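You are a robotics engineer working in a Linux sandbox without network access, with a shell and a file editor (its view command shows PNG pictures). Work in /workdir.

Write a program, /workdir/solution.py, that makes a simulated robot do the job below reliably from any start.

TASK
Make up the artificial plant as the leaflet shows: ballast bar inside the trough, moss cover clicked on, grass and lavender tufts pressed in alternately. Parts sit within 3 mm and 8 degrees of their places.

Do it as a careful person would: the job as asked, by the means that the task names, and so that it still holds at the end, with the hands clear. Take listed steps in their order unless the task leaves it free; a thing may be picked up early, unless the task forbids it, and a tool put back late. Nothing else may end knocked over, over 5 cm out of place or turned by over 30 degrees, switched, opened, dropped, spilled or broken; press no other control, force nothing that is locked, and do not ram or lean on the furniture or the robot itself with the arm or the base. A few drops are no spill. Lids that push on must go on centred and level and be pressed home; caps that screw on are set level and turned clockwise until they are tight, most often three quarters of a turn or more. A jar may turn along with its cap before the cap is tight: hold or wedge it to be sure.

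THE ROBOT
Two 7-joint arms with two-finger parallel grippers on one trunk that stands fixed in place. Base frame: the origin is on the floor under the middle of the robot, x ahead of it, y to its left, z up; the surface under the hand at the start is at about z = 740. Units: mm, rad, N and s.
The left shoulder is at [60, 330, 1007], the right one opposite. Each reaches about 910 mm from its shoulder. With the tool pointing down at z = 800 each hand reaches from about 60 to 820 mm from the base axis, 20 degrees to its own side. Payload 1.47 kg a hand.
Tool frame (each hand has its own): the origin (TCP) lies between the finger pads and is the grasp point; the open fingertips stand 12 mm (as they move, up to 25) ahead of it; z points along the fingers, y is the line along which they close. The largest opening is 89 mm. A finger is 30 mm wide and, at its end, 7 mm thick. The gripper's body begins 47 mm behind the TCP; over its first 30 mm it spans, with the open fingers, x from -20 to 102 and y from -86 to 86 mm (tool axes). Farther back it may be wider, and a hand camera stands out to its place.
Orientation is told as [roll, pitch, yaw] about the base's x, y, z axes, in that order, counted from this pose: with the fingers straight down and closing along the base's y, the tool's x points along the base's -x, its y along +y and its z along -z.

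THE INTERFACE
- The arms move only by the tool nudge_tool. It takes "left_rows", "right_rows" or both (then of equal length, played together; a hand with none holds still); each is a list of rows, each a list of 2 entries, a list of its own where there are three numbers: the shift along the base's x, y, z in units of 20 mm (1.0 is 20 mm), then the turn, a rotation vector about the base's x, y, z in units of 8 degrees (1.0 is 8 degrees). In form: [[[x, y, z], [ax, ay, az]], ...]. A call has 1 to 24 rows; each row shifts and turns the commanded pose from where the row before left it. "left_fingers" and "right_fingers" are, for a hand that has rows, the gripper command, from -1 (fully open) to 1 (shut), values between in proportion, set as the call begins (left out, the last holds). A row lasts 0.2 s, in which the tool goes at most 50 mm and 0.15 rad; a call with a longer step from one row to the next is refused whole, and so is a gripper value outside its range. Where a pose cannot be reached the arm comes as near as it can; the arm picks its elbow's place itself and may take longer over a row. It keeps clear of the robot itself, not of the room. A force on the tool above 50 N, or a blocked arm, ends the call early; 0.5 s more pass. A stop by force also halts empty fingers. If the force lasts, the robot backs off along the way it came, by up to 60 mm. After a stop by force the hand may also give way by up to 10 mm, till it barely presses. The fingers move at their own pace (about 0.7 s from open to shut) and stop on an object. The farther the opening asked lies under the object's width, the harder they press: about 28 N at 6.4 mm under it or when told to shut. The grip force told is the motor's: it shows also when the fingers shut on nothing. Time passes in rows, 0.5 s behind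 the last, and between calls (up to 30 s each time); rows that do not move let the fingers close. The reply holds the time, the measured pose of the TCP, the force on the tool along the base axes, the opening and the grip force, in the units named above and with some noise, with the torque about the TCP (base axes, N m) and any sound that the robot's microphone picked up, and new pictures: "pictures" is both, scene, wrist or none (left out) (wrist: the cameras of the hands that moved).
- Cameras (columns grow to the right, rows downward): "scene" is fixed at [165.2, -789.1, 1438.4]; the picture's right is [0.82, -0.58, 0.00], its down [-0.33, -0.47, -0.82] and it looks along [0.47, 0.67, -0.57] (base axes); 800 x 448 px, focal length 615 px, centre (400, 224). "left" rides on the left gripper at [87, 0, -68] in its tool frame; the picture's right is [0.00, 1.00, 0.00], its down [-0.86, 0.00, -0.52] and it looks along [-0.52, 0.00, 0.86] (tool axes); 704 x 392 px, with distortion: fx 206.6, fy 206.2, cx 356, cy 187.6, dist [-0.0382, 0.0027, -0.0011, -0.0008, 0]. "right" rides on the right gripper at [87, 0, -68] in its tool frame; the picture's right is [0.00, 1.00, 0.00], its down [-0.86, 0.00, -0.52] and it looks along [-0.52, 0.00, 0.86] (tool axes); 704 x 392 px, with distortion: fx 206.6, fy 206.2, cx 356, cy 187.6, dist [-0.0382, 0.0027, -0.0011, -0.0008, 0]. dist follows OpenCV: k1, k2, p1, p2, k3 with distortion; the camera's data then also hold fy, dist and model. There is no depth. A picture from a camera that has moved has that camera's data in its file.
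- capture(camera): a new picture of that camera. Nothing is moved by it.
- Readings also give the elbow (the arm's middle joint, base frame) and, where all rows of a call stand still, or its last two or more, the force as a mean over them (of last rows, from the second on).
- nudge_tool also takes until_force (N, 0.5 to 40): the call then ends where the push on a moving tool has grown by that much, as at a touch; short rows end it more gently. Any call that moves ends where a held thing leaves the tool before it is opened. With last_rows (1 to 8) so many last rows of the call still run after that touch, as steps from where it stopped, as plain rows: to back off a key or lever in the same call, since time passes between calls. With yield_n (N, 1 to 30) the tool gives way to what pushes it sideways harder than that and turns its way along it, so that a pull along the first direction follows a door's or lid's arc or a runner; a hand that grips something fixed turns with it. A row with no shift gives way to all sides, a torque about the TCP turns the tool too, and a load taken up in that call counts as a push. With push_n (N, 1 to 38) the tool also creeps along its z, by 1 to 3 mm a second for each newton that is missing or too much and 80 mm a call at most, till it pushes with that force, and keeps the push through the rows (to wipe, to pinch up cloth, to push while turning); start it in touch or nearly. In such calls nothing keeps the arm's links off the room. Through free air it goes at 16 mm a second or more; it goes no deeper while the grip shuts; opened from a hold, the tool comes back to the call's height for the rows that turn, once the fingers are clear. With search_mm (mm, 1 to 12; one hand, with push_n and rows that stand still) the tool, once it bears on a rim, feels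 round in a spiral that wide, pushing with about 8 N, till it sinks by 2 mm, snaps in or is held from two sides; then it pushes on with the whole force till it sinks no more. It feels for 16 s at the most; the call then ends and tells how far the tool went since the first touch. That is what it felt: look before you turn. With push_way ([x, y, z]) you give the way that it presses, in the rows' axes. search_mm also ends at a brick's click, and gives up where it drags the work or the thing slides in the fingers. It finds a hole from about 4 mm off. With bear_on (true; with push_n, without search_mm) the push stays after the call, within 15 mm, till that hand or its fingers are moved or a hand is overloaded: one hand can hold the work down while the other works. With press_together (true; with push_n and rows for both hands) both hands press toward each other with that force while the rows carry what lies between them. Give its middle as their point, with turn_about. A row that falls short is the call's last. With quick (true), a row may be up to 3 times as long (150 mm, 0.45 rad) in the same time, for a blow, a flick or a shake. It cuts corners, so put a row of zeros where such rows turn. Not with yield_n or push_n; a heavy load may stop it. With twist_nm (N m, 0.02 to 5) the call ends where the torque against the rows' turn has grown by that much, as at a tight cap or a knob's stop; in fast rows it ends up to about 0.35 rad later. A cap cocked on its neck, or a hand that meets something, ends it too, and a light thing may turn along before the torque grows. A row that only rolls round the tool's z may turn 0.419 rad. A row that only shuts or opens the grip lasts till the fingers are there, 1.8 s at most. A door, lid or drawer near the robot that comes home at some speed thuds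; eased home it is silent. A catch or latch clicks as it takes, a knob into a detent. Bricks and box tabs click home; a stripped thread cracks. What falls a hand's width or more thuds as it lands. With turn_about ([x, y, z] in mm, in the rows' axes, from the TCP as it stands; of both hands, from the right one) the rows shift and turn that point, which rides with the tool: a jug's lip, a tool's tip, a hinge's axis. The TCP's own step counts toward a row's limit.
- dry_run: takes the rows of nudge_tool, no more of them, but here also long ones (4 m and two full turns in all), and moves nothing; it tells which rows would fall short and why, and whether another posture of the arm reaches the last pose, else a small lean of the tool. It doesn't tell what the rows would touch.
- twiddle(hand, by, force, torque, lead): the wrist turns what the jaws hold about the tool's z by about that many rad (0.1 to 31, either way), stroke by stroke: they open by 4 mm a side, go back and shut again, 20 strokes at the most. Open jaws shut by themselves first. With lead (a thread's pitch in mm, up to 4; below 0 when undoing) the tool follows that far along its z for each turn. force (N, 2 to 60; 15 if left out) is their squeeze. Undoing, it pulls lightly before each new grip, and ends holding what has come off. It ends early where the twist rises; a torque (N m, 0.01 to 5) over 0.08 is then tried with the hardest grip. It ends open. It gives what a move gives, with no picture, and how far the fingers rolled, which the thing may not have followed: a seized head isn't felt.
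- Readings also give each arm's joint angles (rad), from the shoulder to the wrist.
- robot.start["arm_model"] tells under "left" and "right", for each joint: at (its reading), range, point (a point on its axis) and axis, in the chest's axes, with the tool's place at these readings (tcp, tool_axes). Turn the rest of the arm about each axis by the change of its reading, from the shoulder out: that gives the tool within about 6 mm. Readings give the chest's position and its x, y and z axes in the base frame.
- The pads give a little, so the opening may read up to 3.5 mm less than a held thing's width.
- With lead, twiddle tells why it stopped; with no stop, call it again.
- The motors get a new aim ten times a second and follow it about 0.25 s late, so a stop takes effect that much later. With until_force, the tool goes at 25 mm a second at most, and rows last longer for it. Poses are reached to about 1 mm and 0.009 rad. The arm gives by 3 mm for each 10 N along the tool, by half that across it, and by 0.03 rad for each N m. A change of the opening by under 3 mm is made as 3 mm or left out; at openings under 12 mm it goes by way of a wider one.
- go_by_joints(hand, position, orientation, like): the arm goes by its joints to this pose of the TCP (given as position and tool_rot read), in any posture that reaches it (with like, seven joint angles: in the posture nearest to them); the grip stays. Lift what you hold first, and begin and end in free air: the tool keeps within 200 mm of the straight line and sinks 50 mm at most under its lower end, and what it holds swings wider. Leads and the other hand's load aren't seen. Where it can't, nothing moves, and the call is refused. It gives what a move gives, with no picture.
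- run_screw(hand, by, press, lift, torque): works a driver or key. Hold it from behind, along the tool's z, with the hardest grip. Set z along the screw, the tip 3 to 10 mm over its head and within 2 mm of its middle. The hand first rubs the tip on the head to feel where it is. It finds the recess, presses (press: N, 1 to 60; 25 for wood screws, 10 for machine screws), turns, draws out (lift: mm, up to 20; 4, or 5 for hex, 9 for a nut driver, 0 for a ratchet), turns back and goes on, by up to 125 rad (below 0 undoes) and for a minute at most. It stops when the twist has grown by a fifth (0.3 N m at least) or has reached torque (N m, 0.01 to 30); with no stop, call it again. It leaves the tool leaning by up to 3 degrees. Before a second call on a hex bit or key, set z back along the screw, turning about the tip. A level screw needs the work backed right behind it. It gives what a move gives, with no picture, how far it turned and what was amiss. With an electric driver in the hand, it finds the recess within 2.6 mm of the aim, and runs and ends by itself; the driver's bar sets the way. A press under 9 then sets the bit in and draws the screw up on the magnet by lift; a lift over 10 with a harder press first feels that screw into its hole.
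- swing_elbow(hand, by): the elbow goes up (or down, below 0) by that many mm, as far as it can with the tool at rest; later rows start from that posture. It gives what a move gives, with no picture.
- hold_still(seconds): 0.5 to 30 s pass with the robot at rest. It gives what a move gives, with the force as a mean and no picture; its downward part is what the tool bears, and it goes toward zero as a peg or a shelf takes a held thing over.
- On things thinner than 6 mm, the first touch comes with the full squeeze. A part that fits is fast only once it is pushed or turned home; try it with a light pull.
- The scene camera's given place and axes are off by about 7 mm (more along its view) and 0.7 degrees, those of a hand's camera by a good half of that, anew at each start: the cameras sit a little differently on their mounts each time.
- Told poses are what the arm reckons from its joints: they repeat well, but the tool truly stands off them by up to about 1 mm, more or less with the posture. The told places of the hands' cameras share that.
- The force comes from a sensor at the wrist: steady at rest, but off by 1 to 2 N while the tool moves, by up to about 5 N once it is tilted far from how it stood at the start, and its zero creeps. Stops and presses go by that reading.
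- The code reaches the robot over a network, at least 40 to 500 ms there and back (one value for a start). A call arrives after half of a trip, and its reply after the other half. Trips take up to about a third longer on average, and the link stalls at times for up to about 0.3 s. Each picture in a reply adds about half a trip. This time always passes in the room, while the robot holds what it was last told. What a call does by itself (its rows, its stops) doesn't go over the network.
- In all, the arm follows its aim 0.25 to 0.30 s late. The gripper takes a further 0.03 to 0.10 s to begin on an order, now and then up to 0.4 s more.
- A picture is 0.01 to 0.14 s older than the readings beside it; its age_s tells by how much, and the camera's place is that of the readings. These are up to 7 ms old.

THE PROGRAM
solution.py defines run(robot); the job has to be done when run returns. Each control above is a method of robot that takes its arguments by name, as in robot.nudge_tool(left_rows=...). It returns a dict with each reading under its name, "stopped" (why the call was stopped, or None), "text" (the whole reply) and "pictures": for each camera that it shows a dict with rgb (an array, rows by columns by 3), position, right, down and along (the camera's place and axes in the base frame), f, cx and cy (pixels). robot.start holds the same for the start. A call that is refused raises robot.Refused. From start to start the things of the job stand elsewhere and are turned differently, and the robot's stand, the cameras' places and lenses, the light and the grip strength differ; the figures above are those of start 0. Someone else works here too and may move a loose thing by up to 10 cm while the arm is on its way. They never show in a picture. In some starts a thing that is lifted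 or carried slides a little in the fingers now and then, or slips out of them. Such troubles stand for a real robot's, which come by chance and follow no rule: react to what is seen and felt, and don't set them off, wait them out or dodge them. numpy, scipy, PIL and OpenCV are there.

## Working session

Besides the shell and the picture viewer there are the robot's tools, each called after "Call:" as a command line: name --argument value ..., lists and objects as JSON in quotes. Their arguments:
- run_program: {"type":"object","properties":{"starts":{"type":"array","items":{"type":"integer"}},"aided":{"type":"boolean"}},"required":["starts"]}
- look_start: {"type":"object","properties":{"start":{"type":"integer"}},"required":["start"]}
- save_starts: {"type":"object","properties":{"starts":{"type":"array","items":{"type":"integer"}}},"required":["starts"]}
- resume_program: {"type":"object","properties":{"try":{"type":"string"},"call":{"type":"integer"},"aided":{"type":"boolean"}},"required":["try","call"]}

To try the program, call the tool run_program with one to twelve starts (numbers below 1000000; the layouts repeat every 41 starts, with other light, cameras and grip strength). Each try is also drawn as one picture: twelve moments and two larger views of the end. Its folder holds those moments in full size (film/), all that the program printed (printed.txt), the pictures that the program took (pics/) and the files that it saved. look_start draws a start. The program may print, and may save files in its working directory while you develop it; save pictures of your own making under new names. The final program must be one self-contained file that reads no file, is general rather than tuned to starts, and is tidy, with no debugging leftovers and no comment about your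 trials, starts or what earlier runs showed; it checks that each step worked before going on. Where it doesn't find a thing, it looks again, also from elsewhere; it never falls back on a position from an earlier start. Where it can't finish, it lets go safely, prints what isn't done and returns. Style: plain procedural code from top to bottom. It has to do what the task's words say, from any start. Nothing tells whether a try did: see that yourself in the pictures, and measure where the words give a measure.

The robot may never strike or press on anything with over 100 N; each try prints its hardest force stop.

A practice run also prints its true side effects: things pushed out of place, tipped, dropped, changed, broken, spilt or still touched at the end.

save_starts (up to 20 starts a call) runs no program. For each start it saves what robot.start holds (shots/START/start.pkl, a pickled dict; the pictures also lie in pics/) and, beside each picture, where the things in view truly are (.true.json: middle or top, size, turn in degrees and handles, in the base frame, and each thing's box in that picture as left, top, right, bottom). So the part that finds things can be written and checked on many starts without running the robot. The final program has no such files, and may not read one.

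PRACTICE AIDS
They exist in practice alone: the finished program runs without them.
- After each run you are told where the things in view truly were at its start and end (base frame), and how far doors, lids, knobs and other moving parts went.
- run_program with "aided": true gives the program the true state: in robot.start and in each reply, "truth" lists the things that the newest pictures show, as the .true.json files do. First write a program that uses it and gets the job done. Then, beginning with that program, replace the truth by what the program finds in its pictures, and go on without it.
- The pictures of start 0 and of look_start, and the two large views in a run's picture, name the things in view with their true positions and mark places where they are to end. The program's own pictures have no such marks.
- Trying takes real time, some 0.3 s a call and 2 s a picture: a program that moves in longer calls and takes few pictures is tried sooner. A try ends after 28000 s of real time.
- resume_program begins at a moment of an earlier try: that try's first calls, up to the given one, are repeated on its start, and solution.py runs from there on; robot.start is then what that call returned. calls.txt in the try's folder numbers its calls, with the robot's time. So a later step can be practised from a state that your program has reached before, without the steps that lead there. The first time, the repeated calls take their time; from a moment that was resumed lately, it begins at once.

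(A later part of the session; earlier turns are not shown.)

Call:
run_program --starts '[114,118,119,120,123,124,125,126]' --aided true

```text
start 114: the program ran to its end; ended at 643 s after 369 calls; force stops 0; side effects: none; picture: runs/027_start114/film.png
truly, at the start (base frame, mm): plant trough middle [610.0, -80.0, 765.0], turned -90.0 degrees; ballast bar middle [666.0, -388.0, 754.0], turned -132.0 degrees; moss cover middle [723.0, -138.0, 748.0], turned 75.0 degrees; grass tuft middle [436.0, 24.0, 753.0], turned 137.0 degrees; lavender tuft middle [478.0, -69.0, 753.0], turned 54.0 degrees; grass tuft middle [734.0, 259.0, 753.0], turned -137.0 degrees; lavender tuft middle [498.0, 173.0, 753.0], turned -87.0 degrees; grass tuft middle [538.0, 7.0, 753.0], turned 160.0 degrees; lavender tuft middle [750.0, 74.0, 753.0], turned -58.0 degrees; grass tuft middle [469.0, 305.0, 753.0], turned 89.0 degrees; tuft rack middle [600.0, 195.0, 748.0], turned -90.0 degrees
truly, at the end (base frame, mm): plant trough middle [662.0, -481.0, 765.0], turned -30.0 degrees; moss cover middle [662.0, -481.0, 791.0], turned 150.0 degrees; grass tuft middle [436.0, 24.0, 753.0], turned 137.0 degrees; lavender tuft middle [398.0, -90.0, 753.0], turned -15.0 degrees; grass tuft middle [734.0, 259.0, 753.0], turned -137.0 degrees; lavender tuft middle [498.0, 173.0, 753.0], turned -87.0 degrees; grass tuft middle [491.0, 9.0, 753.0], turned 14.0 degrees; lavender tuft middle [750.0, 74.0, 753.0], turned -58.0 degrees; grass tuft middle [469.0, 305.0, 753.0], turned 89.0 degrees; tuft rack middle [600.0, 195.0, 748.0], turned -90.0 degrees
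Setback: the cover does not snap in.
Setback: the right hand does not get to where it should be.
Setback: the right hand does not get to where it should be.
Setback: the right hand does not get to where it should be.
Setback: the right hand does not get to where it should be.
Setback: the right hand does not get to where it should be.
Setback: the right hand does not get to where it should be.
Setback: the right hand does not get to where it should be.
Not done: the cover and the tufts.

start 118: the program ran to its end; ended at 619 s after 370 calls; force stops 0; side effects: none; picture: runs/027_start118/film.png
truly, at the start (base frame, mm): plant trough middle [522.0, -115.0, 765.0], turned -168.0 degrees; ballast bar middle [672.0, -514.0, 754.0], turned 33.0 degrees; moss cover middle [598.0, -256.0, 748.0], turned 3.0 degrees; grass tuft middle [732.0, 322.0, 753.0], turned 105.0 degrees; lavender tuft middle [442.0, -22.0, 753.0], turned -90.0 degrees; grass tuft middle [714.0, 66.0, 753.0], turned -172.0 degrees; lavender tuft middle [598.0, 35.0, 753.0], turned 98.0 degrees; grass tuft middle [648.0, 184.0, 757.0], turned 92.0 degrees; lavender tuft middle [439.0, 238.0, 753.0], turned -21.0 degrees; grass tuft middle [595.0, 375.0, 753.0], turned 89.0 degrees; tuft rack middle [561.0, 189.0, 748.0], turned -115.0 degrees
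truly, at the end (base frame, mm): plant trough middle [462.0, -479.0, 765.0], turned -90.0 degrees; ballast bar middle [462.0, -478.0, 758.0], turned 90.0 degrees; moss cover middle [462.0, -479.0, 791.0], turned 90.0 degrees; grass tuft middle [732.0, 322.0, 753.0], turned 105.0 degrees; lavender tuft middle [442.0, -22.0, 753.0], turned -90.0 degrees; grass tuft middle [714.0, 66.0, 753.0], turned -172.0 degrees; lavender tuft middle [597.0, 43.0, 753.0], turned 97.0 degrees; grass tuft middle [648.0, 184.0, 757.0], turned 92.0 degrees; lavender tuft middle [439.0, 238.0, 753.0], turned -21.0 degrees; grass tuft middle [595.0, 375.0, 753.0], turned 89.0 degrees; tuft rack middle [561.0, 189.0, 748.0], turned -115.0 degrees
Setback: the cover does not snap in.
Setback: the right hand does not get to where it should be.
Setback: the right hand does not get to where it should be.
Setback: the right hand does not get to where it should be.
Setback: the right hand does not get to where it should be.
Setback: the right hand does not get to where it should be.
Setback: the right hand does not get to where it should be.
Setback: the right hand does not get to where it should be.
Not done: the cover and the tufts.

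start 119: the program ran to its end; ended at 955 s after 479 calls; force stops 0; side effects: none; picture: runs/027_start119/film.png
truly, at the start (base frame, mm): plant trough middle [610.0, -30.0, 765.0], turned -90.0 degrees; ballast bar middle [497.0, -306.0, 754.0], turned 106.0 degrees; moss cover middle [732.0, -103.0, 748.0], turned 82.0 degrees; grass tuft middle [404.0, 223.0, 753.0], turned -115.0 degrees; lavender tuft middle [711.0, 185.0, 753.0], turned -138.0 degrees; grass tuft middle [423.0, 17.0, 753.0], turned 124.0 degrees; lavender tuft middle [523.0, -83.0, 753.0], turned -155.0 degrees; grass tuft middle [660.0, 277.0, 761.0], turned 114.0 degrees; lavender tuft middle [662.0, 334.0, 761.0], turned 123.0 degrees; grass tuft middle [702.0, 123.0, 753.0], turned 92.0 degrees; tuft rack middle [600.0, 245.0, 748.0], turned -90.0 degrees
truly, at the end (base frame, mm): plant trough middle [641.0, -460.0, 765.0], turned -60.0 degrees; moss cover middle [641.0, -460.0, 791.0], turned 120.0 degrees; grass tuft middle [404.0, 223.0, 753.0], turned -115.0 degrees; lavender tuft middle [711.0, 185.0, 753.0], turned -138.0 degrees; grass tuft middle [423.0, 17.0, 753.0], turned 124.0 degrees; lavender tuft middle [523.0, -83.0, 753.0], turned -155.0 degrees; grass tuft middle [660.0, 277.0, 761.0], turned 114.0 degrees; lavender tuft middle [662.0, 334.0, 761.0], turned 123.0 degrees; grass tuft middle [702.0, 123.0, 753.0], turned 92.0 degrees; tuft rack middle [600.0, 245.0, 748.0], turned -90.0 degrees
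Setback: the bar slipped out of the right hand.
Setback: the bar has shifted in the fingers.
Setback: the bar slipped out of the right hand.
Setback: the cover does not snap in.
Setback: the right hand does not get to where it should be.
Setback: the right hand does not get to where it should be.
Setback: the right hand does not get to where it should be.
Setback: the right hand does not get to where it should be.
Setback: the right hand does not get to where it should be.
Setback: the right hand does not get to where it should be.
Setback: the right hand does not get to where it should be.
Not done: the cover and the tufts.

start 120: the program ran to its end; ended at 709 s after 372 calls; force stops 0; side effects: none; picture: runs/027_start120/film.png
truly, at the start (base frame, mm): plant trough middle [409.0, -35.0, 765.0], turned 77.0 degrees; ballast bar middle [587.0, -156.0, 754.0], turned 170.0 degrees; moss cover middle [567.0, -269.0, 748.0], turned 166.0 degrees; grass tuft middle [441.0, 337.0, 753.0], turned -67.0 degrees; lavender tuft middle [780.0, 374.0, 753.0], turned -6.0 degrees; grass tuft middle [319.0, 212.0, 753.0], turned -108.0 degrees; lavender tuft middle [321.0, 284.0, 753.0], turned 8.0 degrees; grass tuft middle [637.0, 67.0, 753.0], turned 159.0 degrees; lavender tuft middle [686.0, 282.0, 753.0], turned 172.0 degrees; grass tuft middle [650.0, -53.0, 753.0], turned -17.0 degrees; tuft rack middle [550.0, 245.0, 748.0], turned -90.0 degrees; leaflet middle [846.0, -5.0, 873.0], turned -86.0 degrees
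truly, at the end (base frame, mm): plant trough middle [480.0, -260.0, 765.0], turned 89.0 degrees; ballast bar middle [480.0, -261.0, 758.0], turned 90.0 degrees; moss cover middle [480.0, -260.0, 791.0], turned 90.0 degrees; grass tuft middle [441.0, 337.0, 753.0], turned -67.0 degrees; lavender tuft middle [780.0, 374.0, 753.0], turned -6.0 degrees; grass tuft middle [319.0, 212.0, 753.0], turned -108.0 degrees; lavender tuft middle [321.0, 284.0, 753.0], turned 8.0 degrees; grass tuft middle [637.0, 67.0, 753.0], turned 159.0 degrees; lavender tuft middle [686.0, 282.0, 753.0], turned 172.0 degrees; grass tuft middle [650.0, -53.0, 753.0], turned -17.0 degrees; tuft rack middle [550.0, 245.0, 748.0], turned -90.0 degrees
truly, parts that move: light switch rocker turns from -7 (shut) to 7 (open) degrees: 7 at the start, 7 to 7 on the way, 7 at the end
Setback: the cover does not snap in.
Setback: the right hand does not get to where it should be.
Setback: the right hand does not get to where it should be.
Setback: the right hand does not get to where it should be.
Setback: the right hand does not get to where it should be.
Setback: the right hand does not get to where it should be.
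Setback: the right hand does not get to where it should be.
Setback: the right hand does not get to where it should be.
Not done: the cover and the tufts.

start 123: the program ran to its end; ended at 646 s after 376 calls; force stops 0; side effects: none; picture: runs/027_start123/film.png
truly, at the start (base frame, mm): plant trough middle [589.0, -123.0, 765.0], turned 0.0 degrees; ballast bar middle [714.0, -403.0, 754.0], turned -108.0 degrees; moss cover middle [574.0, -228.0, 748.0], turned -1.0 degrees; grass tuft middle [444.0, 322.0, 753.0], turned -173.0 degrees; lavender tuft middle [557.0, -2.0, 753.0], turned 3.0 degrees; grass tuft middle [441.0, 6.0, 753.0], turned -74.0 degrees; lavender tuft middle [672.0, 123.0, 753.0], turned 113.0 degrees; grass tuft middle [704.0, 20.0, 753.0], turned -71.0 degrees; lavender tuft middle [705.0, 271.0, 753.0], turned -50.0 degrees; grass tuft middle [385.0, 171.0, 753.0], turned 137.0 degrees; tuft rack middle [550.0, 245.0, 748.0], turned -90.0 degrees
truly, at the end (base frame, mm): plant trough middle [641.0, -480.0, 765.0], turned 90.0 degrees; moss cover middle [641.0, -480.0, 791.0], turned 90.0 degrees; grass tuft middle [444.0, 322.0, 753.0], turned -173.0 degrees; lavender tuft middle [557.0, -2.0, 753.0], turned 3.0 degrees; grass tuft middle [441.0, 6.0, 753.0], turned -74.0 degrees; lavender tuft middle [672.0, 123.0, 753.0], turned 113.0 degrees; grass tuft middle [704.0, 20.0, 753.0], turned -71.0 degrees; lavender tuft middle [705.0, 271.0, 753.0], turned -50.0 degrees; grass tuft middle [385.0, 171.0, 753.0], turned 137.0 degrees; tuft rack middle [550.0, 245.0, 748.0], turned -90.0 degrees
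Setback: the cover does not snap in.
Setback: the right hand does not get to where it should be.
Setback: the right hand does not get to where it should be.
Setback: the right hand does not get to where it should be.
Setback: the right hand does not get to where it should be.
Setback: the right hand does not get to where it should be.
Setback: the right hand does not get to where it should be.
Setback: the right hand does not get to where it should be.
Not done: the cover and the tufts.

start 124: the program ran to its end; ended at 811 s after 438 calls; force stops 0; side effects: none; picture: runs/027_start124/film.png
truly, at the start (base frame, mm): plant trough middle [534.0, -153.0, 765.0], turned -8.0 degrees; ballast bar middle [637.0, -423.0, 754.0], turned 162.0 degrees; moss cover middle [573.0, -264.0, 748.0], turned 174.0 degrees; grass tuft middle [477.0, 309.0, 753.0], turned -13.0 degrees; lavender tuft middle [565.0, -14.0, 753.0], turned -89.0 degrees; grass tuft middle [670.0, 49.0, 753.0], turned -88.0 degrees; lavender tuft middle [690.0, 291.0, 753.0], turned 117.0 degrees; grass tuft middle [460.0, -10.0, 753.0], turned 19.0 degrees; lavender tuft middle [306.0, 22.0, 753.0], turned -105.0 degrees; grass tuft middle [673.0, 146.0, 753.0], turned -151.0 degrees; tuft rack middle [550.0, 245.0, 748.0], turned -90.0 degrees; leaflet middle [858.0, 1.0, 873.0], turned -91.0 degrees
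truly, at the end (base frame, mm): plant trough middle [441.0, -460.0, 765.0], turned -60.0 degrees; ballast bar middle [441.0, -461.0, 758.0], turned 120.0 degrees; moss cover middle [441.0, -460.0, 790.0], turned 120.0 degrees; grass tuft middle [477.0, 309.0, 753.0], turned -13.0 degrees; lavender tuft middle [565.0, -14.0, 753.0], turned -89.0 degrees; grass tuft middle [670.0, 49.0, 753.0], turned -88.0 degrees; lavender tuft middle [690.0, 291.0, 753.0], turned 117.0 degrees; grass tuft middle [460.0, -10.0, 753.0], turned 19.0 degrees; lavender tuft middle [306.0, 22.0, 753.0], turned -105.0 degrees; grass tuft middle [673.0, 146.0, 753.0], turned -151.0 degrees; tuft rack middle [550.0, 245.0, 748.0], turned -90.0 degrees
truly, parts that move: light switch rocker turns from -7 (shut) to 7 (open) degrees: 7 at the start, 7 to 7 on the way, 7 at the end
Setback: the bar has shifted in the fingers.
Setback: the cover slipped out of the right hand.
Setback: the cover does not snap in.
Setback: the right hand does not get to where it should be.
Setback: the cover does not snap in.
Setback: the right hand does not get to where it should be.
Setback: the cover does not snap in.
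Setback: the trough is not where it was.
Not done: the cover and the tufts.

start 125: the program ran to its end; ended at 640 s after 379 calls; force stops 0; side effects: none; picture: runs/027_start125/film.png
truly, at the start (base frame, mm): plant trough middle [605.0, -49.0, 765.0], turned 172.0 degrees; ballast bar middle [676.0, -420.0, 754.0], turned 147.0 degrees; moss cover middle [533.0, -193.0, 748.0], turned 162.0 degrees; grass tuft middle [683.0, 116.0, 753.0], turned 9.0 degrees; lavender tuft middle [341.0, 88.0, 753.0], turned -165.0 degrees; grass tuft middle [581.0, 314.0, 760.0], turned -149.0 degrees; lavender tuft middle [424.0, 272.0, 753.0], turned -72.0 degrees; grass tuft middle [508.0, 376.0, 753.0], turned 77.0 degrees; lavender tuft middle [710.0, 222.0, 753.0], turned -172.0 degrees; grass tuft middle [668.0, 43.0, 753.0], turned 53.0 degrees; tuft rack middle [550.0, 195.0, 748.0], turned -90.0 degrees
truly, at the end (base frame, mm): plant trough middle [642.0, -241.0, 765.0], turned 90.0 degrees; moss cover middle [642.0, -241.0, 791.0], turned 90.0 degrees; grass tuft middle [683.0, 116.0, 753.0], turned 9.0 degrees; lavender tuft middle [341.0, 88.0, 753.0], turned -165.0 degrees; grass tuft middle [581.0, 314.0, 760.0], turned -149.0 degrees; lavender tuft middle [424.0, 272.0, 753.0], turned -72.0 degrees; grass tuft middle [508.0, 376.0, 753.0], turned 77.0 degrees; lavender tuft middle [710.0, 222.0, 753.0], turned -172.0 degrees; grass tuft middle [668.0, 43.0, 753.0], turned 53.0 degrees; tuft rack middle [550.0, 195.0, 748.0], turned -90.0 degrees
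Setback: the cover does not snap in.
Setback: the right hand does not get to where it should be.
Setback: the right hand does not get to where it should be.
Setback: the right hand does not get to where it should be.
Setback: the cover does not snap in.
Setback: the right hand does not get to where it should be.
Setback: the right hand does not get to where it should be.
Setback: the right hand does not get to where it should be.
Not done: the cover and the tufts.

start 126: the program ran to its end; ended at 624 s after 397 calls; force stops 0; side effects: none; picture: runs/027_start126/film.png
truly, at the start (base frame, mm): plant trough middle [619.0, 26.0, 765.0], turned -91.0 degrees; ballast bar middle [717.0, -388.0, 754.0], turned 3.0 degrees; moss cover middle [427.0, -192.0, 748.0], turned -49.0 degrees; grass tuft middle [833.0, 227.0, 753.0], turned -27.0 degrees; lavender tuft middle [461.0, 11.0, 753.0], turned -80.0 degrees; grass tuft middle [497.0, 155.0, 753.0], turned -91.0 degrees; lavender tuft middle [726.0, 475.0, 753.0], turned 85.0 degrees; grass tuft middle [742.0, 176.0, 753.0], turned -35.0 degrees; lavender tuft middle [732.0, 363.0, 753.0], turned -9.0 degrees; grass tuft middle [528.0, 442.0, 753.0], turned -42.0 degrees; tuft rack middle [600.0, 295.0, 748.0], turned -90.0 degrees
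truly, at the end (base frame, mm): plant trough middle [640.0, -441.0, 765.0], turned -90.0 degrees; moss cover middle [640.0, -441.0, 791.0], turned -90.0 degrees; grass tuft middle [833.0, 227.0, 753.0], turned -27.0 degrees; lavender tuft middle [461.0, 11.0, 753.0], turned -80.0 degrees; grass tuft middle [497.0, 155.0, 753.0], turned -91.0 degrees; lavender tuft middle [726.0, 475.0, 753.0], turned 85.0 degrees; grass tuft middle [742.0, 176.0, 753.0], turned -35.0 degrees; lavender tuft middle [732.0, 363.0, 753.0], turned -9.0 degrees; grass tuft middle [528.0, 442.0, 753.0], turned -42.0 degrees; tuft rack middle [600.0, 295.0, 748.0], turned -90.0 degrees
Setback: the cover does not snap in.
Setback: the right hand does not get to where it should be.
Setback: the right hand does not get to where it should be.
Setback: the right hand does not get to where it should be.
Setback: the right hand does not get to where it should be.
Setback: the right hand does not get to where it should be.
Setback: the right hand does not get to where it should be.
Setback: the right hand does not get to where it should be.
Not done: the cover and the tufts.
```

```bash
cd /workdir && ls && ls src dev && wc -l src/*.py && ls runs | tail -30 && grep -h "pull\|press" runs/027_*/notes.txt | head -60
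```

```text
dev
pics
runs
shots
solution.py
src
start0
dev:
a.png
b.png
base.py
build.py
cam.py
col.py
collect.py
data.py
debug.py
ed.py
kin.py
lib.py
m_left.png
m_scene.png
mont.py
pics.py
runviews.py
show.py
stress.py
t_box.py
t_cal.py
t_head.py
t_insp.py
t_meet.py
t_off.py
t_off2.py
t_ring.py
t_slide.py
t_sweep.py
t_tuft.py
t_tuft2.py
t_wall.py
truth.py
x_drop.py
x_head.py
x_search.py
x_sweep.py

src:
a_head.py
b_arm.py
c_see.py
d_rings.py
e_tufts.py
f_room.py
g_survey.py
h_grip.py
i_parts.py
j_plant.py
k_run.py
   82 src/a_head.py
  178 src/b_arm.py
  283 src/c_see.py
   48 src/d_rings.py
  226 src/e_tufts.py
  136 src/f_room.py
  101 src/g_survey.py
  161 src/h_grip.py
  155 src/i_parts.py
  396 src/j_plant.py
   76 src/k_run.py
 1842 total
020_start37
020_start6
021_start0
022_start0
023_start0
024_start100
024_start101
024_start102
024_start103
024_start104
024_start105
024_start106
024_start107
025_start103
026_start110
026_start111
026_start112
026_start113
026_start114
026_start115
026_start116
026_start117
027_start114
027_start118
027_start119
027_start120
027_start123
027_start124
027_start125
027_start126
127 press 27 ['heard: snap'] [610.8 -77.5 810.7] [-11.5, -7.5, 25.5]
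130 press 36 ['heard: snap'] [611.4 -76.5 809.1] [-14.5, -8.0, 34.8]
132 pull [ 10.4   5.6 -29. ] [612.2 -76.2 809.1]
109 press 27 ['heard: snap'] [ 523.  -116.3  810.5] [-11.2, -3.5, 26.1]
111 press 36 ['heard: snap'] [ 525.1 -115.6  807.5] [-11.8, -4.5, 34.9]
114 pull [  6.1   0.9 -25.5] [ 525.5 -115.6  807.5]
355 press 27 ['heard: snap'] [609.4 -30.5 810.6] [-5.5, -8.0, 26.5]
358 press 36 ['heard: snap'] [609.8 -29.3 808.6] [-4.6, -7.2, 34.1]
361 pull [  2.7   4.6 -26.4] [610.  -28.9 808.6]
141 press 27 ['heard: snap'] [409.6 -33.5 811.4] [-6.1, -7.1, 23.8]
144 press 36 ['heard: snap'] [410.3 -32.3 808.9] [-10.1, -10.2, 36.6]
147 pull [  4.    4.5 -25. ] [410.7 -31.9 808.9]
126 press 27 ['heard: snap'] [ 589.3 -122.3  810.7] [-12.6, -5.6, 26.8]
128 press 36 ['heard: snap'] [ 591.  -121.7  808.6] [-14.5, -6.0, 34.3]
131 pull [  8.4   3.6 -27.4] [ 591.6 -121.7  808.7]
291 press 27 ['heard: snap'] [ 535.3 -152.2  810.7] [-8.9, -3.6, 26.2]
293 press 36 ['heard: snap'] [ 536.6 -151.9  808.5] [-10.8, -5.2, 34.3]
296 pull [  6.3   3.6 -27.6] [ 537.1 -151.6  808.5]
467 press 27 ['heard: snap'] [ 640.1 -479.8  811.1] [-9.5, 1.7, 24.5]
469 press 36 ['heard: snap'] [ 641.6 -479.9  808.7] [-12.6, 2.4, 34.3]
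472 pull [  7.8  -1.1 -28.7] [ 642.4 -479.8  808.4]
676 press 27 ['heard: snap'] [ 520.3 -239.8  810.8] [-10.4, -3.6, 27.2]
679 press 36 ['heard: snap'] [ 521.6 -240.1  808.3] [-12.6, -3.7, 34.6]
682 pull [  8.1   1.3 -26.8] [ 521.9 -240.1  808.3]
118 press 27 ['heard: snap'] [603.4 -47.1 811. ] [-10.7, -6.7, 26.0]
121 press 36 ['heard: snap'] [605.2 -46.3 808.2] [-11.2, -7.3, 34.7]
124 pull [  6.8   4.4 -28.1] [605.7 -46.  808.2]
416 press 27 ['heard: snap'] [ 497.5 -462.7  810.9] [-11.9, 3.0, 25.9]
419 press 36 ['heard: snap'] [ 498.8 -463.8  808.3] [-13.5, 3.1, 35.0]
422 pull [  6.1  -1.4 -24.5] [ 499.3 -463.9  808.3]
152 press 27 ['heard: snap'] [619.6  28.8 811.5] [-9.1, -5.5, 26.7]
154 press 36 ['heard: snap'] [620.3  29.5 809.6] [-13.3, -7.7, 34.8]
157 pull [  7.9   4.1 -27.5] [620.8  29.7 809.6]
```

```bash
cd /workdir && cat src/a_head.py src/b_arm.py
```

```text
"""Makes up the artificial plant: ballast bar into the trough, moss cover clicked on, then
four grass tufts and three lavender tufts pressed into alternate sockets.

A lying tuft is taken up by its collar with one hand and passed to the other, which holds it
by the head and presses it in from above. Lengths are in mm and angles in rad, in the base frame.
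"""
import itertools

import cv2
import numpy as np
from scipy import ndimage
from scipy.optimize import least_squares
from scipy.spatial.distance import cdist
from scipy.spatial.transform import Rotation

HANDS = ("left", "right")
SIDE = {"left": 1.0, "right": -1.0}
OTHER = {"left": "right", "right": "left"}
DEG = np.pi / 180
UP = np.array([0.0, 0.0, 1.0])
DOWN_POSE = np.diag([-1.0, 1.0, -1.0])
ELBOW_UP = np.array([0.0, 0.1, 0.0, 1.9, 0.0, 1.1, 0.0])
TABLE = 740.0
OPEN = 88.8

state = {}


class Setback(Exception):
    """A step did not work out; the hands are freed, the table is looked over and it is tried again."""


# ---------------------------------------------------------------- geometry

def unit(v):
    v = np.asarray(v, float)
    return v / np.linalg.norm(v, axis=-1, keepdims=True)


def turn(vector):
    return cv2.Rodrigues(np.asarray(vector, float))[0]


def turn_of(matrix):
    return Rotation.from_matrix(matrix).as_rotvec()


def level(angle):
    return np.array([np.cos(angle), np.sin(angle), 0.0])


def bearing(v):
    return np.arctan2(v[1], v[0])


def wrap(angle, period=2 * np.pi):
    return (angle + period / 2) % period - period / 2


def at_height(point, z):
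    return np.array([point[0], point[1], z], float)


def frame(z, x):
    """Axes with the given z, and with x as near as possible to the given x."""
    z = unit(z)
    x = unit(x - z * np.dot(x, z))
    return np.column_stack([x, np.cross(z, x), z])


def swing(a, b):
    """Rotation vector of the shortest turn from direction a to direction b."""
    axis = np.cross(a, b)
    size = np.linalg.norm(axis)
    return axis * np.arctan2(size, np.dot(a, b)) / size if size > 1e-9 else np.zeros(3)


def hand_down(heading, pitch=0.0, roll=0.0):
    """Fingers down, camera towards the heading; pitch swings the fingertips towards the camera."""
    return frame(-UP, level(heading)) @ turn([0, pitch, 0]) @ turn([roll, 0, 0])


# ---------------------------------------------------------------- the arms

def shoulder(hand):
    return state["chest"] + state["arms"][hand]["point"][1]


def forward(hand, joints):
    """Tool position, tool axes, and each joint's point and axis at these joint angles."""
    model = state["arms"][hand]
    spin, shift, points, axes = np.eye(3), state["chest"], [], []
    for point, axis, angle in zip(model["point"], model["axis"], joints - model["at"]):
        points.append(spin @ point + shift)
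        axes.append(spin @ axis)
        spin = spin @ turn(axis * angle)
        shift = points[-1] - spin @ point
    return spin @ model["tcp"] + shift, spin @ model["tool_axes"].T, np.array(points), np.array(axes)


def inverse(hand, position, axes, seed=None):
    """Joint angles (the last one not wrapped) for a pose, or None where it is out of reach."""
    limits = state["arms"][hand]["range"][:6]
    joints = ELBOW_UP.copy() if seed is None else np.array(seed, float)
    for count in range(30):
        tcp, now, points, spins = forward(hand, joints)
        error = np.r_[(position - tcp) / 300, turn_of(axes @ now.T)]
        if np.linalg.norm(error) < 0.003 and (seed is not None or count > 5):
            return joints
        jacobian = np.vstack([np.cross(spins, tcp - points).T / 300, spins.T])
        back = jacobian.T @ np.linalg.inv(jacobian @ jacobian.T + 0.001 * np.eye(6))
        step = back @ error
        if seed is None and count < 12:
            step -= 0.5 * joints[2] * (np.eye(7) - back @ jacobian)[:, 2]
        joints += step / max(1.0, np.abs(step).max() / 0.5)
        joints[:6] = np.clip(joints[:6], limits[:, 0], limits[:, 1])
    return None


def stretch(hand, position, axes):
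    """About how far the wrist is from the shoulder at this pose; the arm is straight at 644."""
    reach = position - 247 * axes[:, 2] - shoulder(hand)
    along = reach @ axes[:, 2]
    return np.hypot(along, np.sqrt(reach @ reach - along ** 2) - 76)


def reachable(hand, position, axes, limit=634):
    if not 300 < stretch(hand, position, axes) < limit:
        return False
    joints = inverse(hand, position, axes)
    return joints is not None and abs(wrap(joints[6])) < 2.88


def pose(hand):
    reading = state["reading"]
    tilt = Rotation.from_euler("xyz", reading[hand + "_tool_rot"]).as_matrix()
    return np.array(reading[hand + "_position"], float), tilt @ DOWN_POSE


def gap(hand):
    return state["reading"][hand + "_finger_gap"]


def take_in(reply):
    state["reading"] = reply
    state["heard"] += [line for line in reply["text"].splitlines() if line.startswith("heard")]
    return reply


def holds(hand):
    held = state["held"][hand]
    return bool(held) and gap(hand) > 0.42 * held["width"] and "left the tool" not in (state["reading"]["stopped"] or "")


def check_hold(hand):
    held = state["held"][hand]
    if held and not holds(hand):
        state["held"][hand] = None
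        raise Setback(f"the {held['kind']} slipped out of the {hand} hand")


def play(hand, poses, opening=None, rest=0, **options):
    """Runs the hand through the poses, one a row. Tells whether it got through them all."""
    position, axes = state["aim"][hand]
    rows = []
    for next_position, next_axes in poses:
        rows.append([((next_position - position) / 20).tolist(),
                     (turn_of(next_axes @ axes.T) / (8 * DEG)).tolist()])
        position, axes = next_position, next_axes
    rows += [[[0, 0, 0], [0, 0, 0]]] * rest
    if opening is not None:
        options[hand + "_fingers"] = float(np.clip(1 - 2 * opening / OPEN, -1, 1))
    for first in range(0, len(rows), 24):
        reply = take_in(state["robot"].nudge_tool(**{hand + "_rows": rows[first:first + 24]}, **options))
        if reply["stopped"]:
            state["aim"][hand] = pose(hand)
            if "force" not in reply["stopped"]: note("stopped", reply["stopped"][:75], gap(hand), pose(hand)[0])  # DEBUG
            check_hold(hand)
            return False
    state["aim"][hand] = position, axes
    return True


def line(start, end, step, whole_turns=0):
    """Evenly spaced poses on the straight way between two poses."""
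    (p0, r0), (p1, r1) = start, end
    lean = swing(r0[:, 2], r1[:, 2])
    twist = turn_of((turn(lean) @ r0).T @ r1)[2] + 2 * np.pi * whole_turns
    angle = np.hypot(np.linalg.norm(lean), twist)
    count = int(np.ceil(max(np.linalg.norm(p1 - p0) / step, angle / 0.14) - 1e-6))
    return [(p0 + (p1 - p0) * t, turn(lean * t) @ r0 @ turn([0, 0, twist * t]))
            for t in np.arange(1, count + 1) / count]


def route(hand, start, end, step=45):
    """The straight way between two poses, with the wrist turning the way round that its last joint allows."""
    poses = line(start, end, step) or [end]
    if np.linalg.norm(turn_of(end[1] @ start[1].T)) > 0.5:
        joints = np.array(state["reading"][hand + "_joint angles"], float)
        for on_the_way in [start] + poses:
            found = inverse(hand, *on_the_way, seed=joints)
            joints = joints if found is None else found
        if abs(joints[6]) > np.pi:
            _, now, _, spins = forward(hand, joints)
            poses = line(start, end, step, -np.sign(joints[6] * (spins[6] @ now[:, 2])))
    return poses


def move(hand, position, axes=None, step=45, **options):
    start = state["aim"][hand]
    end = np.array(position, float), start[1] if axes is None else axes
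    return play(hand, route(hand, start, end, step), **options)


def nudge(hand, shift, step=45, **options):
    return move(hand, state["aim"][hand][0] + shift, step=step, **options)


def set_fingers(hand, opening):
    play(hand, [], opening=opening, rest=5)
    return gap(hand)


def force_at_rest(hand):
    play(hand, [], rest=3)
    return np.array(state["reading"][hand + "_ft_force"], float)


def arrived(hand):
    """Tells whether the hand is where it was sent; if it is not, later moves start where it is."""
    (position, axes), (aim, aim_axes) = pose(hand), state["aim"][hand]
    if np.linalg.norm(position - aim) < 3.5 and np.linalg.norm(turn_of(axes @ aim_axes.T)) < 0.035:
        return True
    state["aim"][hand] = position, axes
    return False


def by_joints(hand, position, axes):
    """Goes to a pose in free air with the elbow up, whatever posture the arm is in."""
    joints = inverse(hand, position, axes)
    if joints is None:
        return False
    joints[6] = wrap(joints[6])
    angles = Rotation.from_matrix(axes @ DOWN_POSE).as_euler("xyz")
    try:
        take_in(state["robot"].go_by_joints(hand=hand, position=position.tolist(),
                                            orientation=angles.tolist(), like=joints.tolist()))
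    except state["robot"].Refused:
        return False
    state["aim"][hand] = position, axes
    return arrived(hand)


def overhead(hand, position, axes, height):
    """The point over a position at that height, drawn in towards the shoulder as reach demands."""
    point = at_height(position, max(height, position[2]))
    inward = unit(at_height(shoulder(hand) - point, 0))
    while stretch(hand, point, axes) > 636:
        point = point + 3 * inward
    return point
```

```bash
cd /workdir && cat src/c_see.py src/d_rings.py
```

```text
# ---------------------------------------------------------------- pictures

# A colour is (log red/green, log blue/green, log green), each counted from the table's own.
# It belongs to a class where every row (three weights and an offset) comes out above zero.
COLOURS = {
    "table": [(25, 0, 0, 2), (-25, 0, 0, 2), (0, 18, 0, 2), (0, -18, 0, 2)],
    "slate": [(7, 7, 0, -0.95), (0, 20, 0, 0), (-12, 12, -2.4, 0.4), (0, -12, 0, 4.8)],
    "shade": [(0, 0, -3, -3.15), (0, 12, 0, 1), (0, -12, 0, 4.8)],
    "bar": [(10, 0, 0, -1), (0, 20, 0, 1.4), (12, -12, 2.4, -0.2)],
    "cover": [(20, 0, 0, -0.8), (-25, 0, 0, 6.3), (3, -5, 0, -1)],
    "margin": [(10, 0, 0, -1), (0, 20, 0, 1.4), (0, 0, 5, 0.5)],
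    "rack": [(7, 0, 0, -1.5), (0, -15, 0, 0.3)],
    "green": [(-20, 0, 0, 1.5), (0, -7, 0, -1)],
    "blade": [(-20, 0, 0, 1.5), (0, -4, 0, -2.2)],
    "bloom": [(10, 0, 0, -1.5), (0, 8, 0, -2.6)],
}
MIXTURES = {"trough": ("slate", "shade"), "filled": ("slate", "bar"), "planter": ("trough", "cover", "lavender"),
            "grass": ("green",), "lavender": ("green", "bloom")}
OWN_FINGERS = np.array([(0, 392), (110, 290), (205, 222), (250, 207), (304, 207), (296, 310), (416, 310),
                        (408, 207), (462, 207), (507, 222), (602, 290), (704, 392)])


def study(hand, picture):
    """Turns a hand camera's picture into a view: its place, its lens and its colours."""
    light = np.log(cv2.GaussianBlur(picture["rgb"].astype(np.float32), (0, 0), 0.7) + 6)
    view = {"hand": hand, "eye": np.array(picture["position"], float),
            "axes": np.array([picture["right"], picture["down"], picture["along"]], float).T,
            "lens": (picture["f"], picture["fy"], picture["cx"], picture["cy"], *picture["dist"]),
            "tint": np.dstack([light[..., 0] - light[..., 1], light[..., 2] - light[..., 1], light[..., 1]]),
            "hidden": cv2.fillPoly(np.zeros(light.shape[:2], np.uint8), [OWN_FINGERS], 1), "classes": {}}
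    if hand not in state["table"]:
        rows, columns, seen = pixels(view, ground(np.array([550.0, 0.0]), (200, 450), TABLE, 10))
        state["table"][hand] = np.median(view["tint"][rows[seen], columns[seen]], axis=0)
    view["tint"] -= state["table"][hand]
    return view


def snapshot(hand):
    play(hand, [], rest=1)
    state["aim"][hand] = pose(hand)
    return study(hand, state["robot"].capture(camera=hand)["pictures"][hand])


def look(hand, past_load=True):
    """A view in which the leaflet's pictures, and unless told otherwise what the hand holds, count as hidden."""
    view = snapshot(hand)
    if "leaflet" in state["things"]:
        blot(view, body(state["things"]["leaflet"]))
    if past_load and state["held"][hand]:
        blot(view, body(absolute(state["held"][hand], *pose(hand))), 5)
    return view


def camera(view, extra=0):
    """The camera's place and axes, corrected for how it really sits on its mount."""
    mount = state["mount"][view["hand"]] + extra
    return view["eye"] + view["axes"] @ mount[:3], view["axes"] @ turn(mount[3:])


def project(view, points, extra=0):
    eye, axes = camera(view, extra)
    fx, fy, cx, cy, k1, k2, p1, p2, k3 = view["lens"]
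    local = (points - eye) @ axes
    depth = np.maximum(local[..., 2], 1.0)
    x, y = local[..., 0] / depth, local[..., 1] / depth
    r = np.minimum(x * x + y * y, 6)
    scale = 1 + r * (k1 + r * (k2 + r * k3))
    return np.stack([cx + fx * (x * scale + 2 * p1 * x * y + p2 * (r + 2 * x * x)),
                     cy + fy * (y * scale + 2 * p2 * x * y + p1 * (r + 2 * y * y))], axis=-1)


def pixels(view, points):
    """Row and column of each point, and whether the view shows that place."""
    height, width = view["hidden"].shape
    spot = np.rint(project(view, points)).astype(int)
    rows, columns = spot[..., 1].clip(0, height - 1), spot[..., 0].clip(0, width - 1)
    return rows, columns, (rows == spot[..., 1]) & (columns == spot[..., 0]) & (view["hidden"][rows, columns] == 0)


def sample(image, spots):
    return ndimage.map_coordinates(image, [spots[..., 1], spots[..., 0]], order=1, mode="nearest")


def likeness(view, colour):
    """From -1 to 1 for each pixel: how well it fits a class of colour."""
    if colour in MIXTURES:
        return np.max([likeness(view, part) for part in MIXTURES[colour]], axis=0)
    if colour not in view["classes"]:
        tests = np.array(COLOURS[colour], np.float32)
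        view["classes"][colour] = (view["tint"] @ tests[:, :3].T + tests[:, 3]).min(axis=2).clip(-1, 1)
    return view["classes"][colour]


def blot(view, points, margin=2):
    """Marks what these points cover in the view as hidden."""
    eye, axes = camera(view)
    points = points[unit(points - eye) @ axes[:, 2] > 0.4]
    if len(points):
        hull = cv2.convexHull(np.rint(project(view, points)).astype(np.int32))
        cv2.fillConvexPoly(view["hidden"], hull, 1)
        cv2.polylines(view["hidden"], [hull], True, 1, 2 * margin + 1)


def without(views, things, margin=2):
    """Copies of the views in which these things count as hidden."""
    views = [dict(view, hidden=view["hidden"].copy()) for view in views]
    for view, thing in itertools.product(views, things):
        blot(view, body(thing), margin)
    return views


def ground(middle, half, z, step):
    x, y = (middle[k] + np.arange(-half[k], half[k] + step / 2, step) for k in (0, 1))
    return np.stack(np.broadcast_arrays(x[:, None], y[None, :], float(z)), axis=-1)


def evidence(views, colour, points):
    """How well each point fits a class of colour, as a mean over the views that show it."""
    total, count = np.zeros((2, *points.shape[:-1]))
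    for view in views:
        rows, columns, seen = pixels(view, points)
        total += likeness(view, colour)[rows, columns] * seen
        count += seen
    return total / np.maximum(count, 1)


# ---------------------------------------------------------------- finding the box-shaped things

# A thing has a kind, an origin and axes whose x runs along it. The origin of a box is the middle
# of its top, that of a tuft the tip of its peg. The planter is the trough with its cover on; the
# margin is the white strip at the foot of the leaflet.
SIZE = {"trough": (292, 58, 50), "bar": (200, 30, 28), "cover": (292, 58, 9.5), "planter": (292, 58, 59.5),
        "rack": (210, 96, 17), "margin": (420, 24, 5), "leaflet": (440, 305, 40)}
TOP = {"trough": 790.0, "bar": 768.0, "cover": 757.0, "planter": 799.5, "rack": 757.0, "margin": 745.0}
WORK_MIDDLE, WORK_HALF = np.array([580.0, 0.0]), (380, 720)


def on(thing, local):
    return thing["origin"] + np.asarray(local, float) @ thing["axes"].T


def within(thing, points):
    return (points - thing["origin"]) @ thing["axes"]


def shifted(thing, change):
    """The thing after a shift and a turn along and about its own axes."""
    return dict(thing, origin=on(thing, change[:3]), axes=thing["axes"] @ turn(change[3:]))


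def lattice(spans, spacing):
    ticks = [np.linspace(low, high, 2 + int((high - low) / spacing)) for low, high in spans]
    return np.stack(np.meshgrid(*ticks), axis=-1).reshape(-1, 3)


def body(thing):
    """Points all over a thing, a tuft's leaves included."""
    if thing["kind"] in KINDS:
        return on(thing, [(s, r * np.cos(a), r * np.sin(a)) for a in np.arange(8) * np.pi / 4
                          for s, r in ((0, 4), (12, 8), (32, 9), (55, 22), (80, 23), (92, 12))])
    length, width, depth = SIZE[thing["kind"]]
    return on(thing, lattice([(-length / 2, length / 2), (-width / 2, width / 2), (-depth, 0)], 30))


def apart(a, b):
    """How far the ends of one place of a box are from those of another, either way round."""
    ends = [(-SIZE[a["kind"]][0] / 2, 0, 0), (SIZE[a["kind"]][0] / 2, 0, 0)]
    return min(np.linalg.norm((on(a, ends) - on(b, order))[:, :2], axis=1).max() for order in (ends, ends[::-1]))


def spot_boxes(kind, views, middle, half, z):
    """The best few matches for a rectangle of this kind's size and colour at a height."""
    step, (length, width, _) = 4, SIZE[kind]
    points = ground(middle, half, z, step)
    plan = evidence(views, "filled" if kind == "trough" else kind, points).astype(np.float32)
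    offsets = ground((0, 0), [step * (length // 2 // step + 8)] * 2, 0, step)
    turns, matches, found = [frame(UP, level(heading)) for heading in np.arange(0, 180, 3) * DEG], [], []
    for axes in turns:
        beyond = (np.abs(offsets @ axes)[..., :2] - (length / 2, width / 2)).max(axis=2)
        inside, around = np.clip(0.5 - beyond / step, 0, 1), (beyond > 6) & (beyond < 22)
        matches.append(cv2.filter2D(plan, -1, np.float32(inside / inside.sum() - around / around.sum()),
                                    borderType=cv2.BORDER_CONSTANT))
    matches = np.array(matches)
    while len(found) < 3 and matches.max() > 0.8:
        k, i, j = np.unravel_index(matches.argmax(), matches.shape)
        found.append({"kind": kind, "origin": points[i, j], "axes": turns[k]})
        matches[:, np.linalg.norm(points - points[i, j], axis=2) < length / 2] = 0
    return found


def box_outline(thing, eye):
    """Points on the edges that bound the box as seen from the eye, and the way outward from each."""
    half = np.array(SIZE[thing["kind"]]) / 2
    middle = np.array([0, 0, -half[2]])
    sight = within(thing, eye) - middle
    points, outward = [], []
    for along, a, b in ((0, 1, 2), (1, 2, 0), (2, 0, 1)):
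        for side_a, side_b in ((-1, -1), (-1, 1), (1, -1), (1, 1)):
            if (side_a * sight[a] > half[a]) != (side_b * sight[b] > half[b]):
                run = np.arange(3 - half[along], half[along] - 2, 5 if along == 0 else 1.5)
                edge = np.zeros((len(run), 3))
                edge[:, along], edge[:, a], edge[:, b] = run, side_a * half[a], side_b * half[b]
                normal = unit(np.cross(np.eye(3)[along], edge[0] - sight))
                points.append(edge + middle)
                outward.append(np.tile(normal * np.sign(normal @ edge[0]), (len(run), 1)))
    return np.vstack(points), np.vstack(outward)


def fit_box(box, views, colour, leeway, blurs=(4, 2, 1, 0.7)):
    """Moves a box till its outline lies on the border of its colour in all the views.

    leeway tells how far it may be off along and about its own axes. The result carries the share
    of its outline that was found, as "fit".
    """
    leeway = np.array(leeway, float)
    free, change = leeway > 0, np.zeros(6)
    for blur in blurs:
        now, edges, shown, found = shifted(box, change), [], 0, 0
        for view in views:
            eye = camera(view)[0]
            local, outward = box_outline(now, eye)
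            pixel = np.linalg.norm(on(now, local) - eye, axis=1)[:, None] / view["lens"][0]
            doubt = 0 if state["mount"][view["hand"]].any() else 3
            reach = outward * (pixel * (1.5 + blur) + doubt)
            inner, outer = (pixels(view, on(now, local + side * reach)) for side in (-1, 1))
            image, seen = likeness(view, colour), inner[2] & outer[2]
            clear = seen & (image[inner[:2]] > 0) & (image[outer[:2]] < 0)
            shown, found = shown + seen.sum(), found + clear.sum()
            edges.append((view, cv2.GaussianBlur(image, (0, 0), blur), local[clear if blur < 2 else seen]))

        def misfit(values):
            change[free] = values * leeway[free]
            moved = shifted(box, change)
            return np.concatenate([sample(image, project(view, on(moved, local))) for view, image, local in edges]
                                  + [0.5 * values])

        misfit(least_squares(misfit, change[free] / leeway[free], loss="soft_l1", f_scale=0.4, max_nfev=25).x)
    return dict(shifted(box, change), fit=found / max(shown, 40))


def askew(box):
    """Tells whether a box lies on something else than the table."""
    return np.abs(body(box)[:, 2].max() - TOP[box["kind"]]) > 7


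def find_box(kind, views, middle=WORK_MIDDLE, half=WORK_HALF):
    """Finds a box in a patch of the table, and keeps its ends the way round they were.

    The bar and the cover may have fallen, so they are also looked for on top of other things.
    """
    before, loose, found = state["things"].get(kind), kind in ("bar", "cover"), [(0.45, None)]
    for lift in (0, 20, 45) if loose else (0,):
        boxes = spot_boxes(kind, views, middle, half, TOP[kind] + lift)
        if before and not loose:
            boxes.insert(1, before)
        for rank, box in enumerate(boxes):
            if before and box["axes"][:, 0] @ before["axes"][:, 0] < 0:
                box["axes"] = box["axes"] @ turn(np.pi * UP)
            if not lift:
                clear = without(views, planted(planter=box)) if kind == "planter" else views
                flat = fit_box(box, clear, kind, (10, 10, 0, 0, 0, 0.1))
                note("box", show(flat), flat["fit"])  # DEBUG
                if flat["fit"] > 0.9:
                    return flat
                found.append((flat["fit"] - 0.1 * rank * (box is not before), flat))
            if loose:
                free = fit_box(box, views, kind, (10, 10, 15, 0.1, 0.15, 0.1), (6, 4, 2, 1, 0.7))
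                note("box askew", lift, show(free), free["axes"][:, 2], free["fit"])  # DEBUG
                if askew(free) and body(free)[:, 2].min() > TABLE - 8:
                    found.append((free["fit"] - 0.1 * rank - 0.12, free))
    return max(found, key=lambda option: option[0])[1]


def find_leaflet(views):
    """The leaflet as a slab that leans back from the line on which it stands, or None."""
    strips = spot_boxes("margin", views, np.array([820.0, 0.0]), (200, 560), TOP["margin"])
    if not strips:
        return None
    strip = strips[0]
    back = strip["axes"][:, 1] * np.sign(strip["axes"][0, 1])
    middle = at_height(strip["origin"] - 14 * back, TABLE) + 148 * (0.89 * UP + 0.45 * back)
    return {"kind": "leaflet", "origin": middle, "axes": frame(0.45 * UP - 0.89 * back, strip["axes"][:, 0])}

# ---------------------------------------------------------------- sockets and camera mounts

SOCKETS = np.array([(39.0 * k, 0.0, 0.0) for k in range(-3, 4)])
MOUNT_LEEWAY = np.array([5, 5, 5, 0.01, 0.01, 0.01])


def find_rings(view, cover):
    """The numbers of the open sockets that the view shows, and the pixel of each one's pale ring."""
    step = 0.5
    patch, core = ground((0, 0), (24, 24), 0, step), ground((0, 0), (11, 11), 0, step)
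    radius, sector = np.linalg.norm(core, axis=2), np.arctan2(core[..., 1], core[..., 0]) // (np.pi / 3)
    ring, moss = (radius > 5) & (radius < 8), (radius > 8) & (radius <= 11)
    numbers, spots = [], []
    for number, socket in enumerate(SOCKETS):
        light = np.exp(sample(view["tint"][..., 2], project(view, on(cover, socket + patch))))
        match = cv2.matchTemplate(light, np.float32(ring / ring.sum() - moss / moss.sum()), cv2.TM_CCORR)
        i, j = np.add(np.unravel_index(match[1:-1, 1:-1].argmax(), np.subtract(match.shape, 2)), 1)
        window = light[i:i + len(core), j:j + len(core)]
        contrast = min(window[ring & (sector == k)].mean() / window[moss & (sector == k)].mean() for k in range(-3, 3))
        if contrast < 1.3 or match[i, j] < match.max():
            continue
        fine = [(b - a) / (4 * top - 2 * a - 2 * b) for a, top, b in (match[i - 1:i + 2, j], match[i, j - 1:j + 2])]
        middle = socket + patch[i + len(core) // 2, j + len(core) // 2] + step * np.r_[fine, 0]
        if pixels(view, on(cover, middle + core))[2].all():
            numbers.append(number)
            spots.append(project(view, on(cover, middle)))
    return numbers, np.reshape(spots, (-1, 2))


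def fit_rings(cover, views, leeway, with_mount=False):
    """Moves the cover, and if asked the camera on its mount, till the rings are where they are seen.

    The result carries the numbers of the "rings", their mean "error" in pixels and the change of "mount".
    """
    sightings = [(view, *find_rings(view, cover)) for view in views]
    count = sum(len(numbers) for _, numbers, _ in sightings)
    scale = np.r_[leeway, MOUNT_LEEWAY * with_mount]

    def misfit(values):
        moved = shifted(cover, (values * scale)[:6])
        return np.concatenate([(project(view, on(moved, SOCKETS[numbers]), (values * scale)[6:]) - spots).ravel()
                               for view, numbers, spots in sightings] + [0.5 * values])

    best = least_squares(misfit, np.zeros(12), loss="soft_l1")
    error = np.sqrt(np.sum(best.fun[:2 * count] ** 2) / max(count, 1))
    rings = [number for _, numbers, _ in sightings for number in numbers]
    return dict(shifted(cover, (best.x * scale)[:6]), rings=rings, error=error, mount=(best.x * scale)[6:])
```

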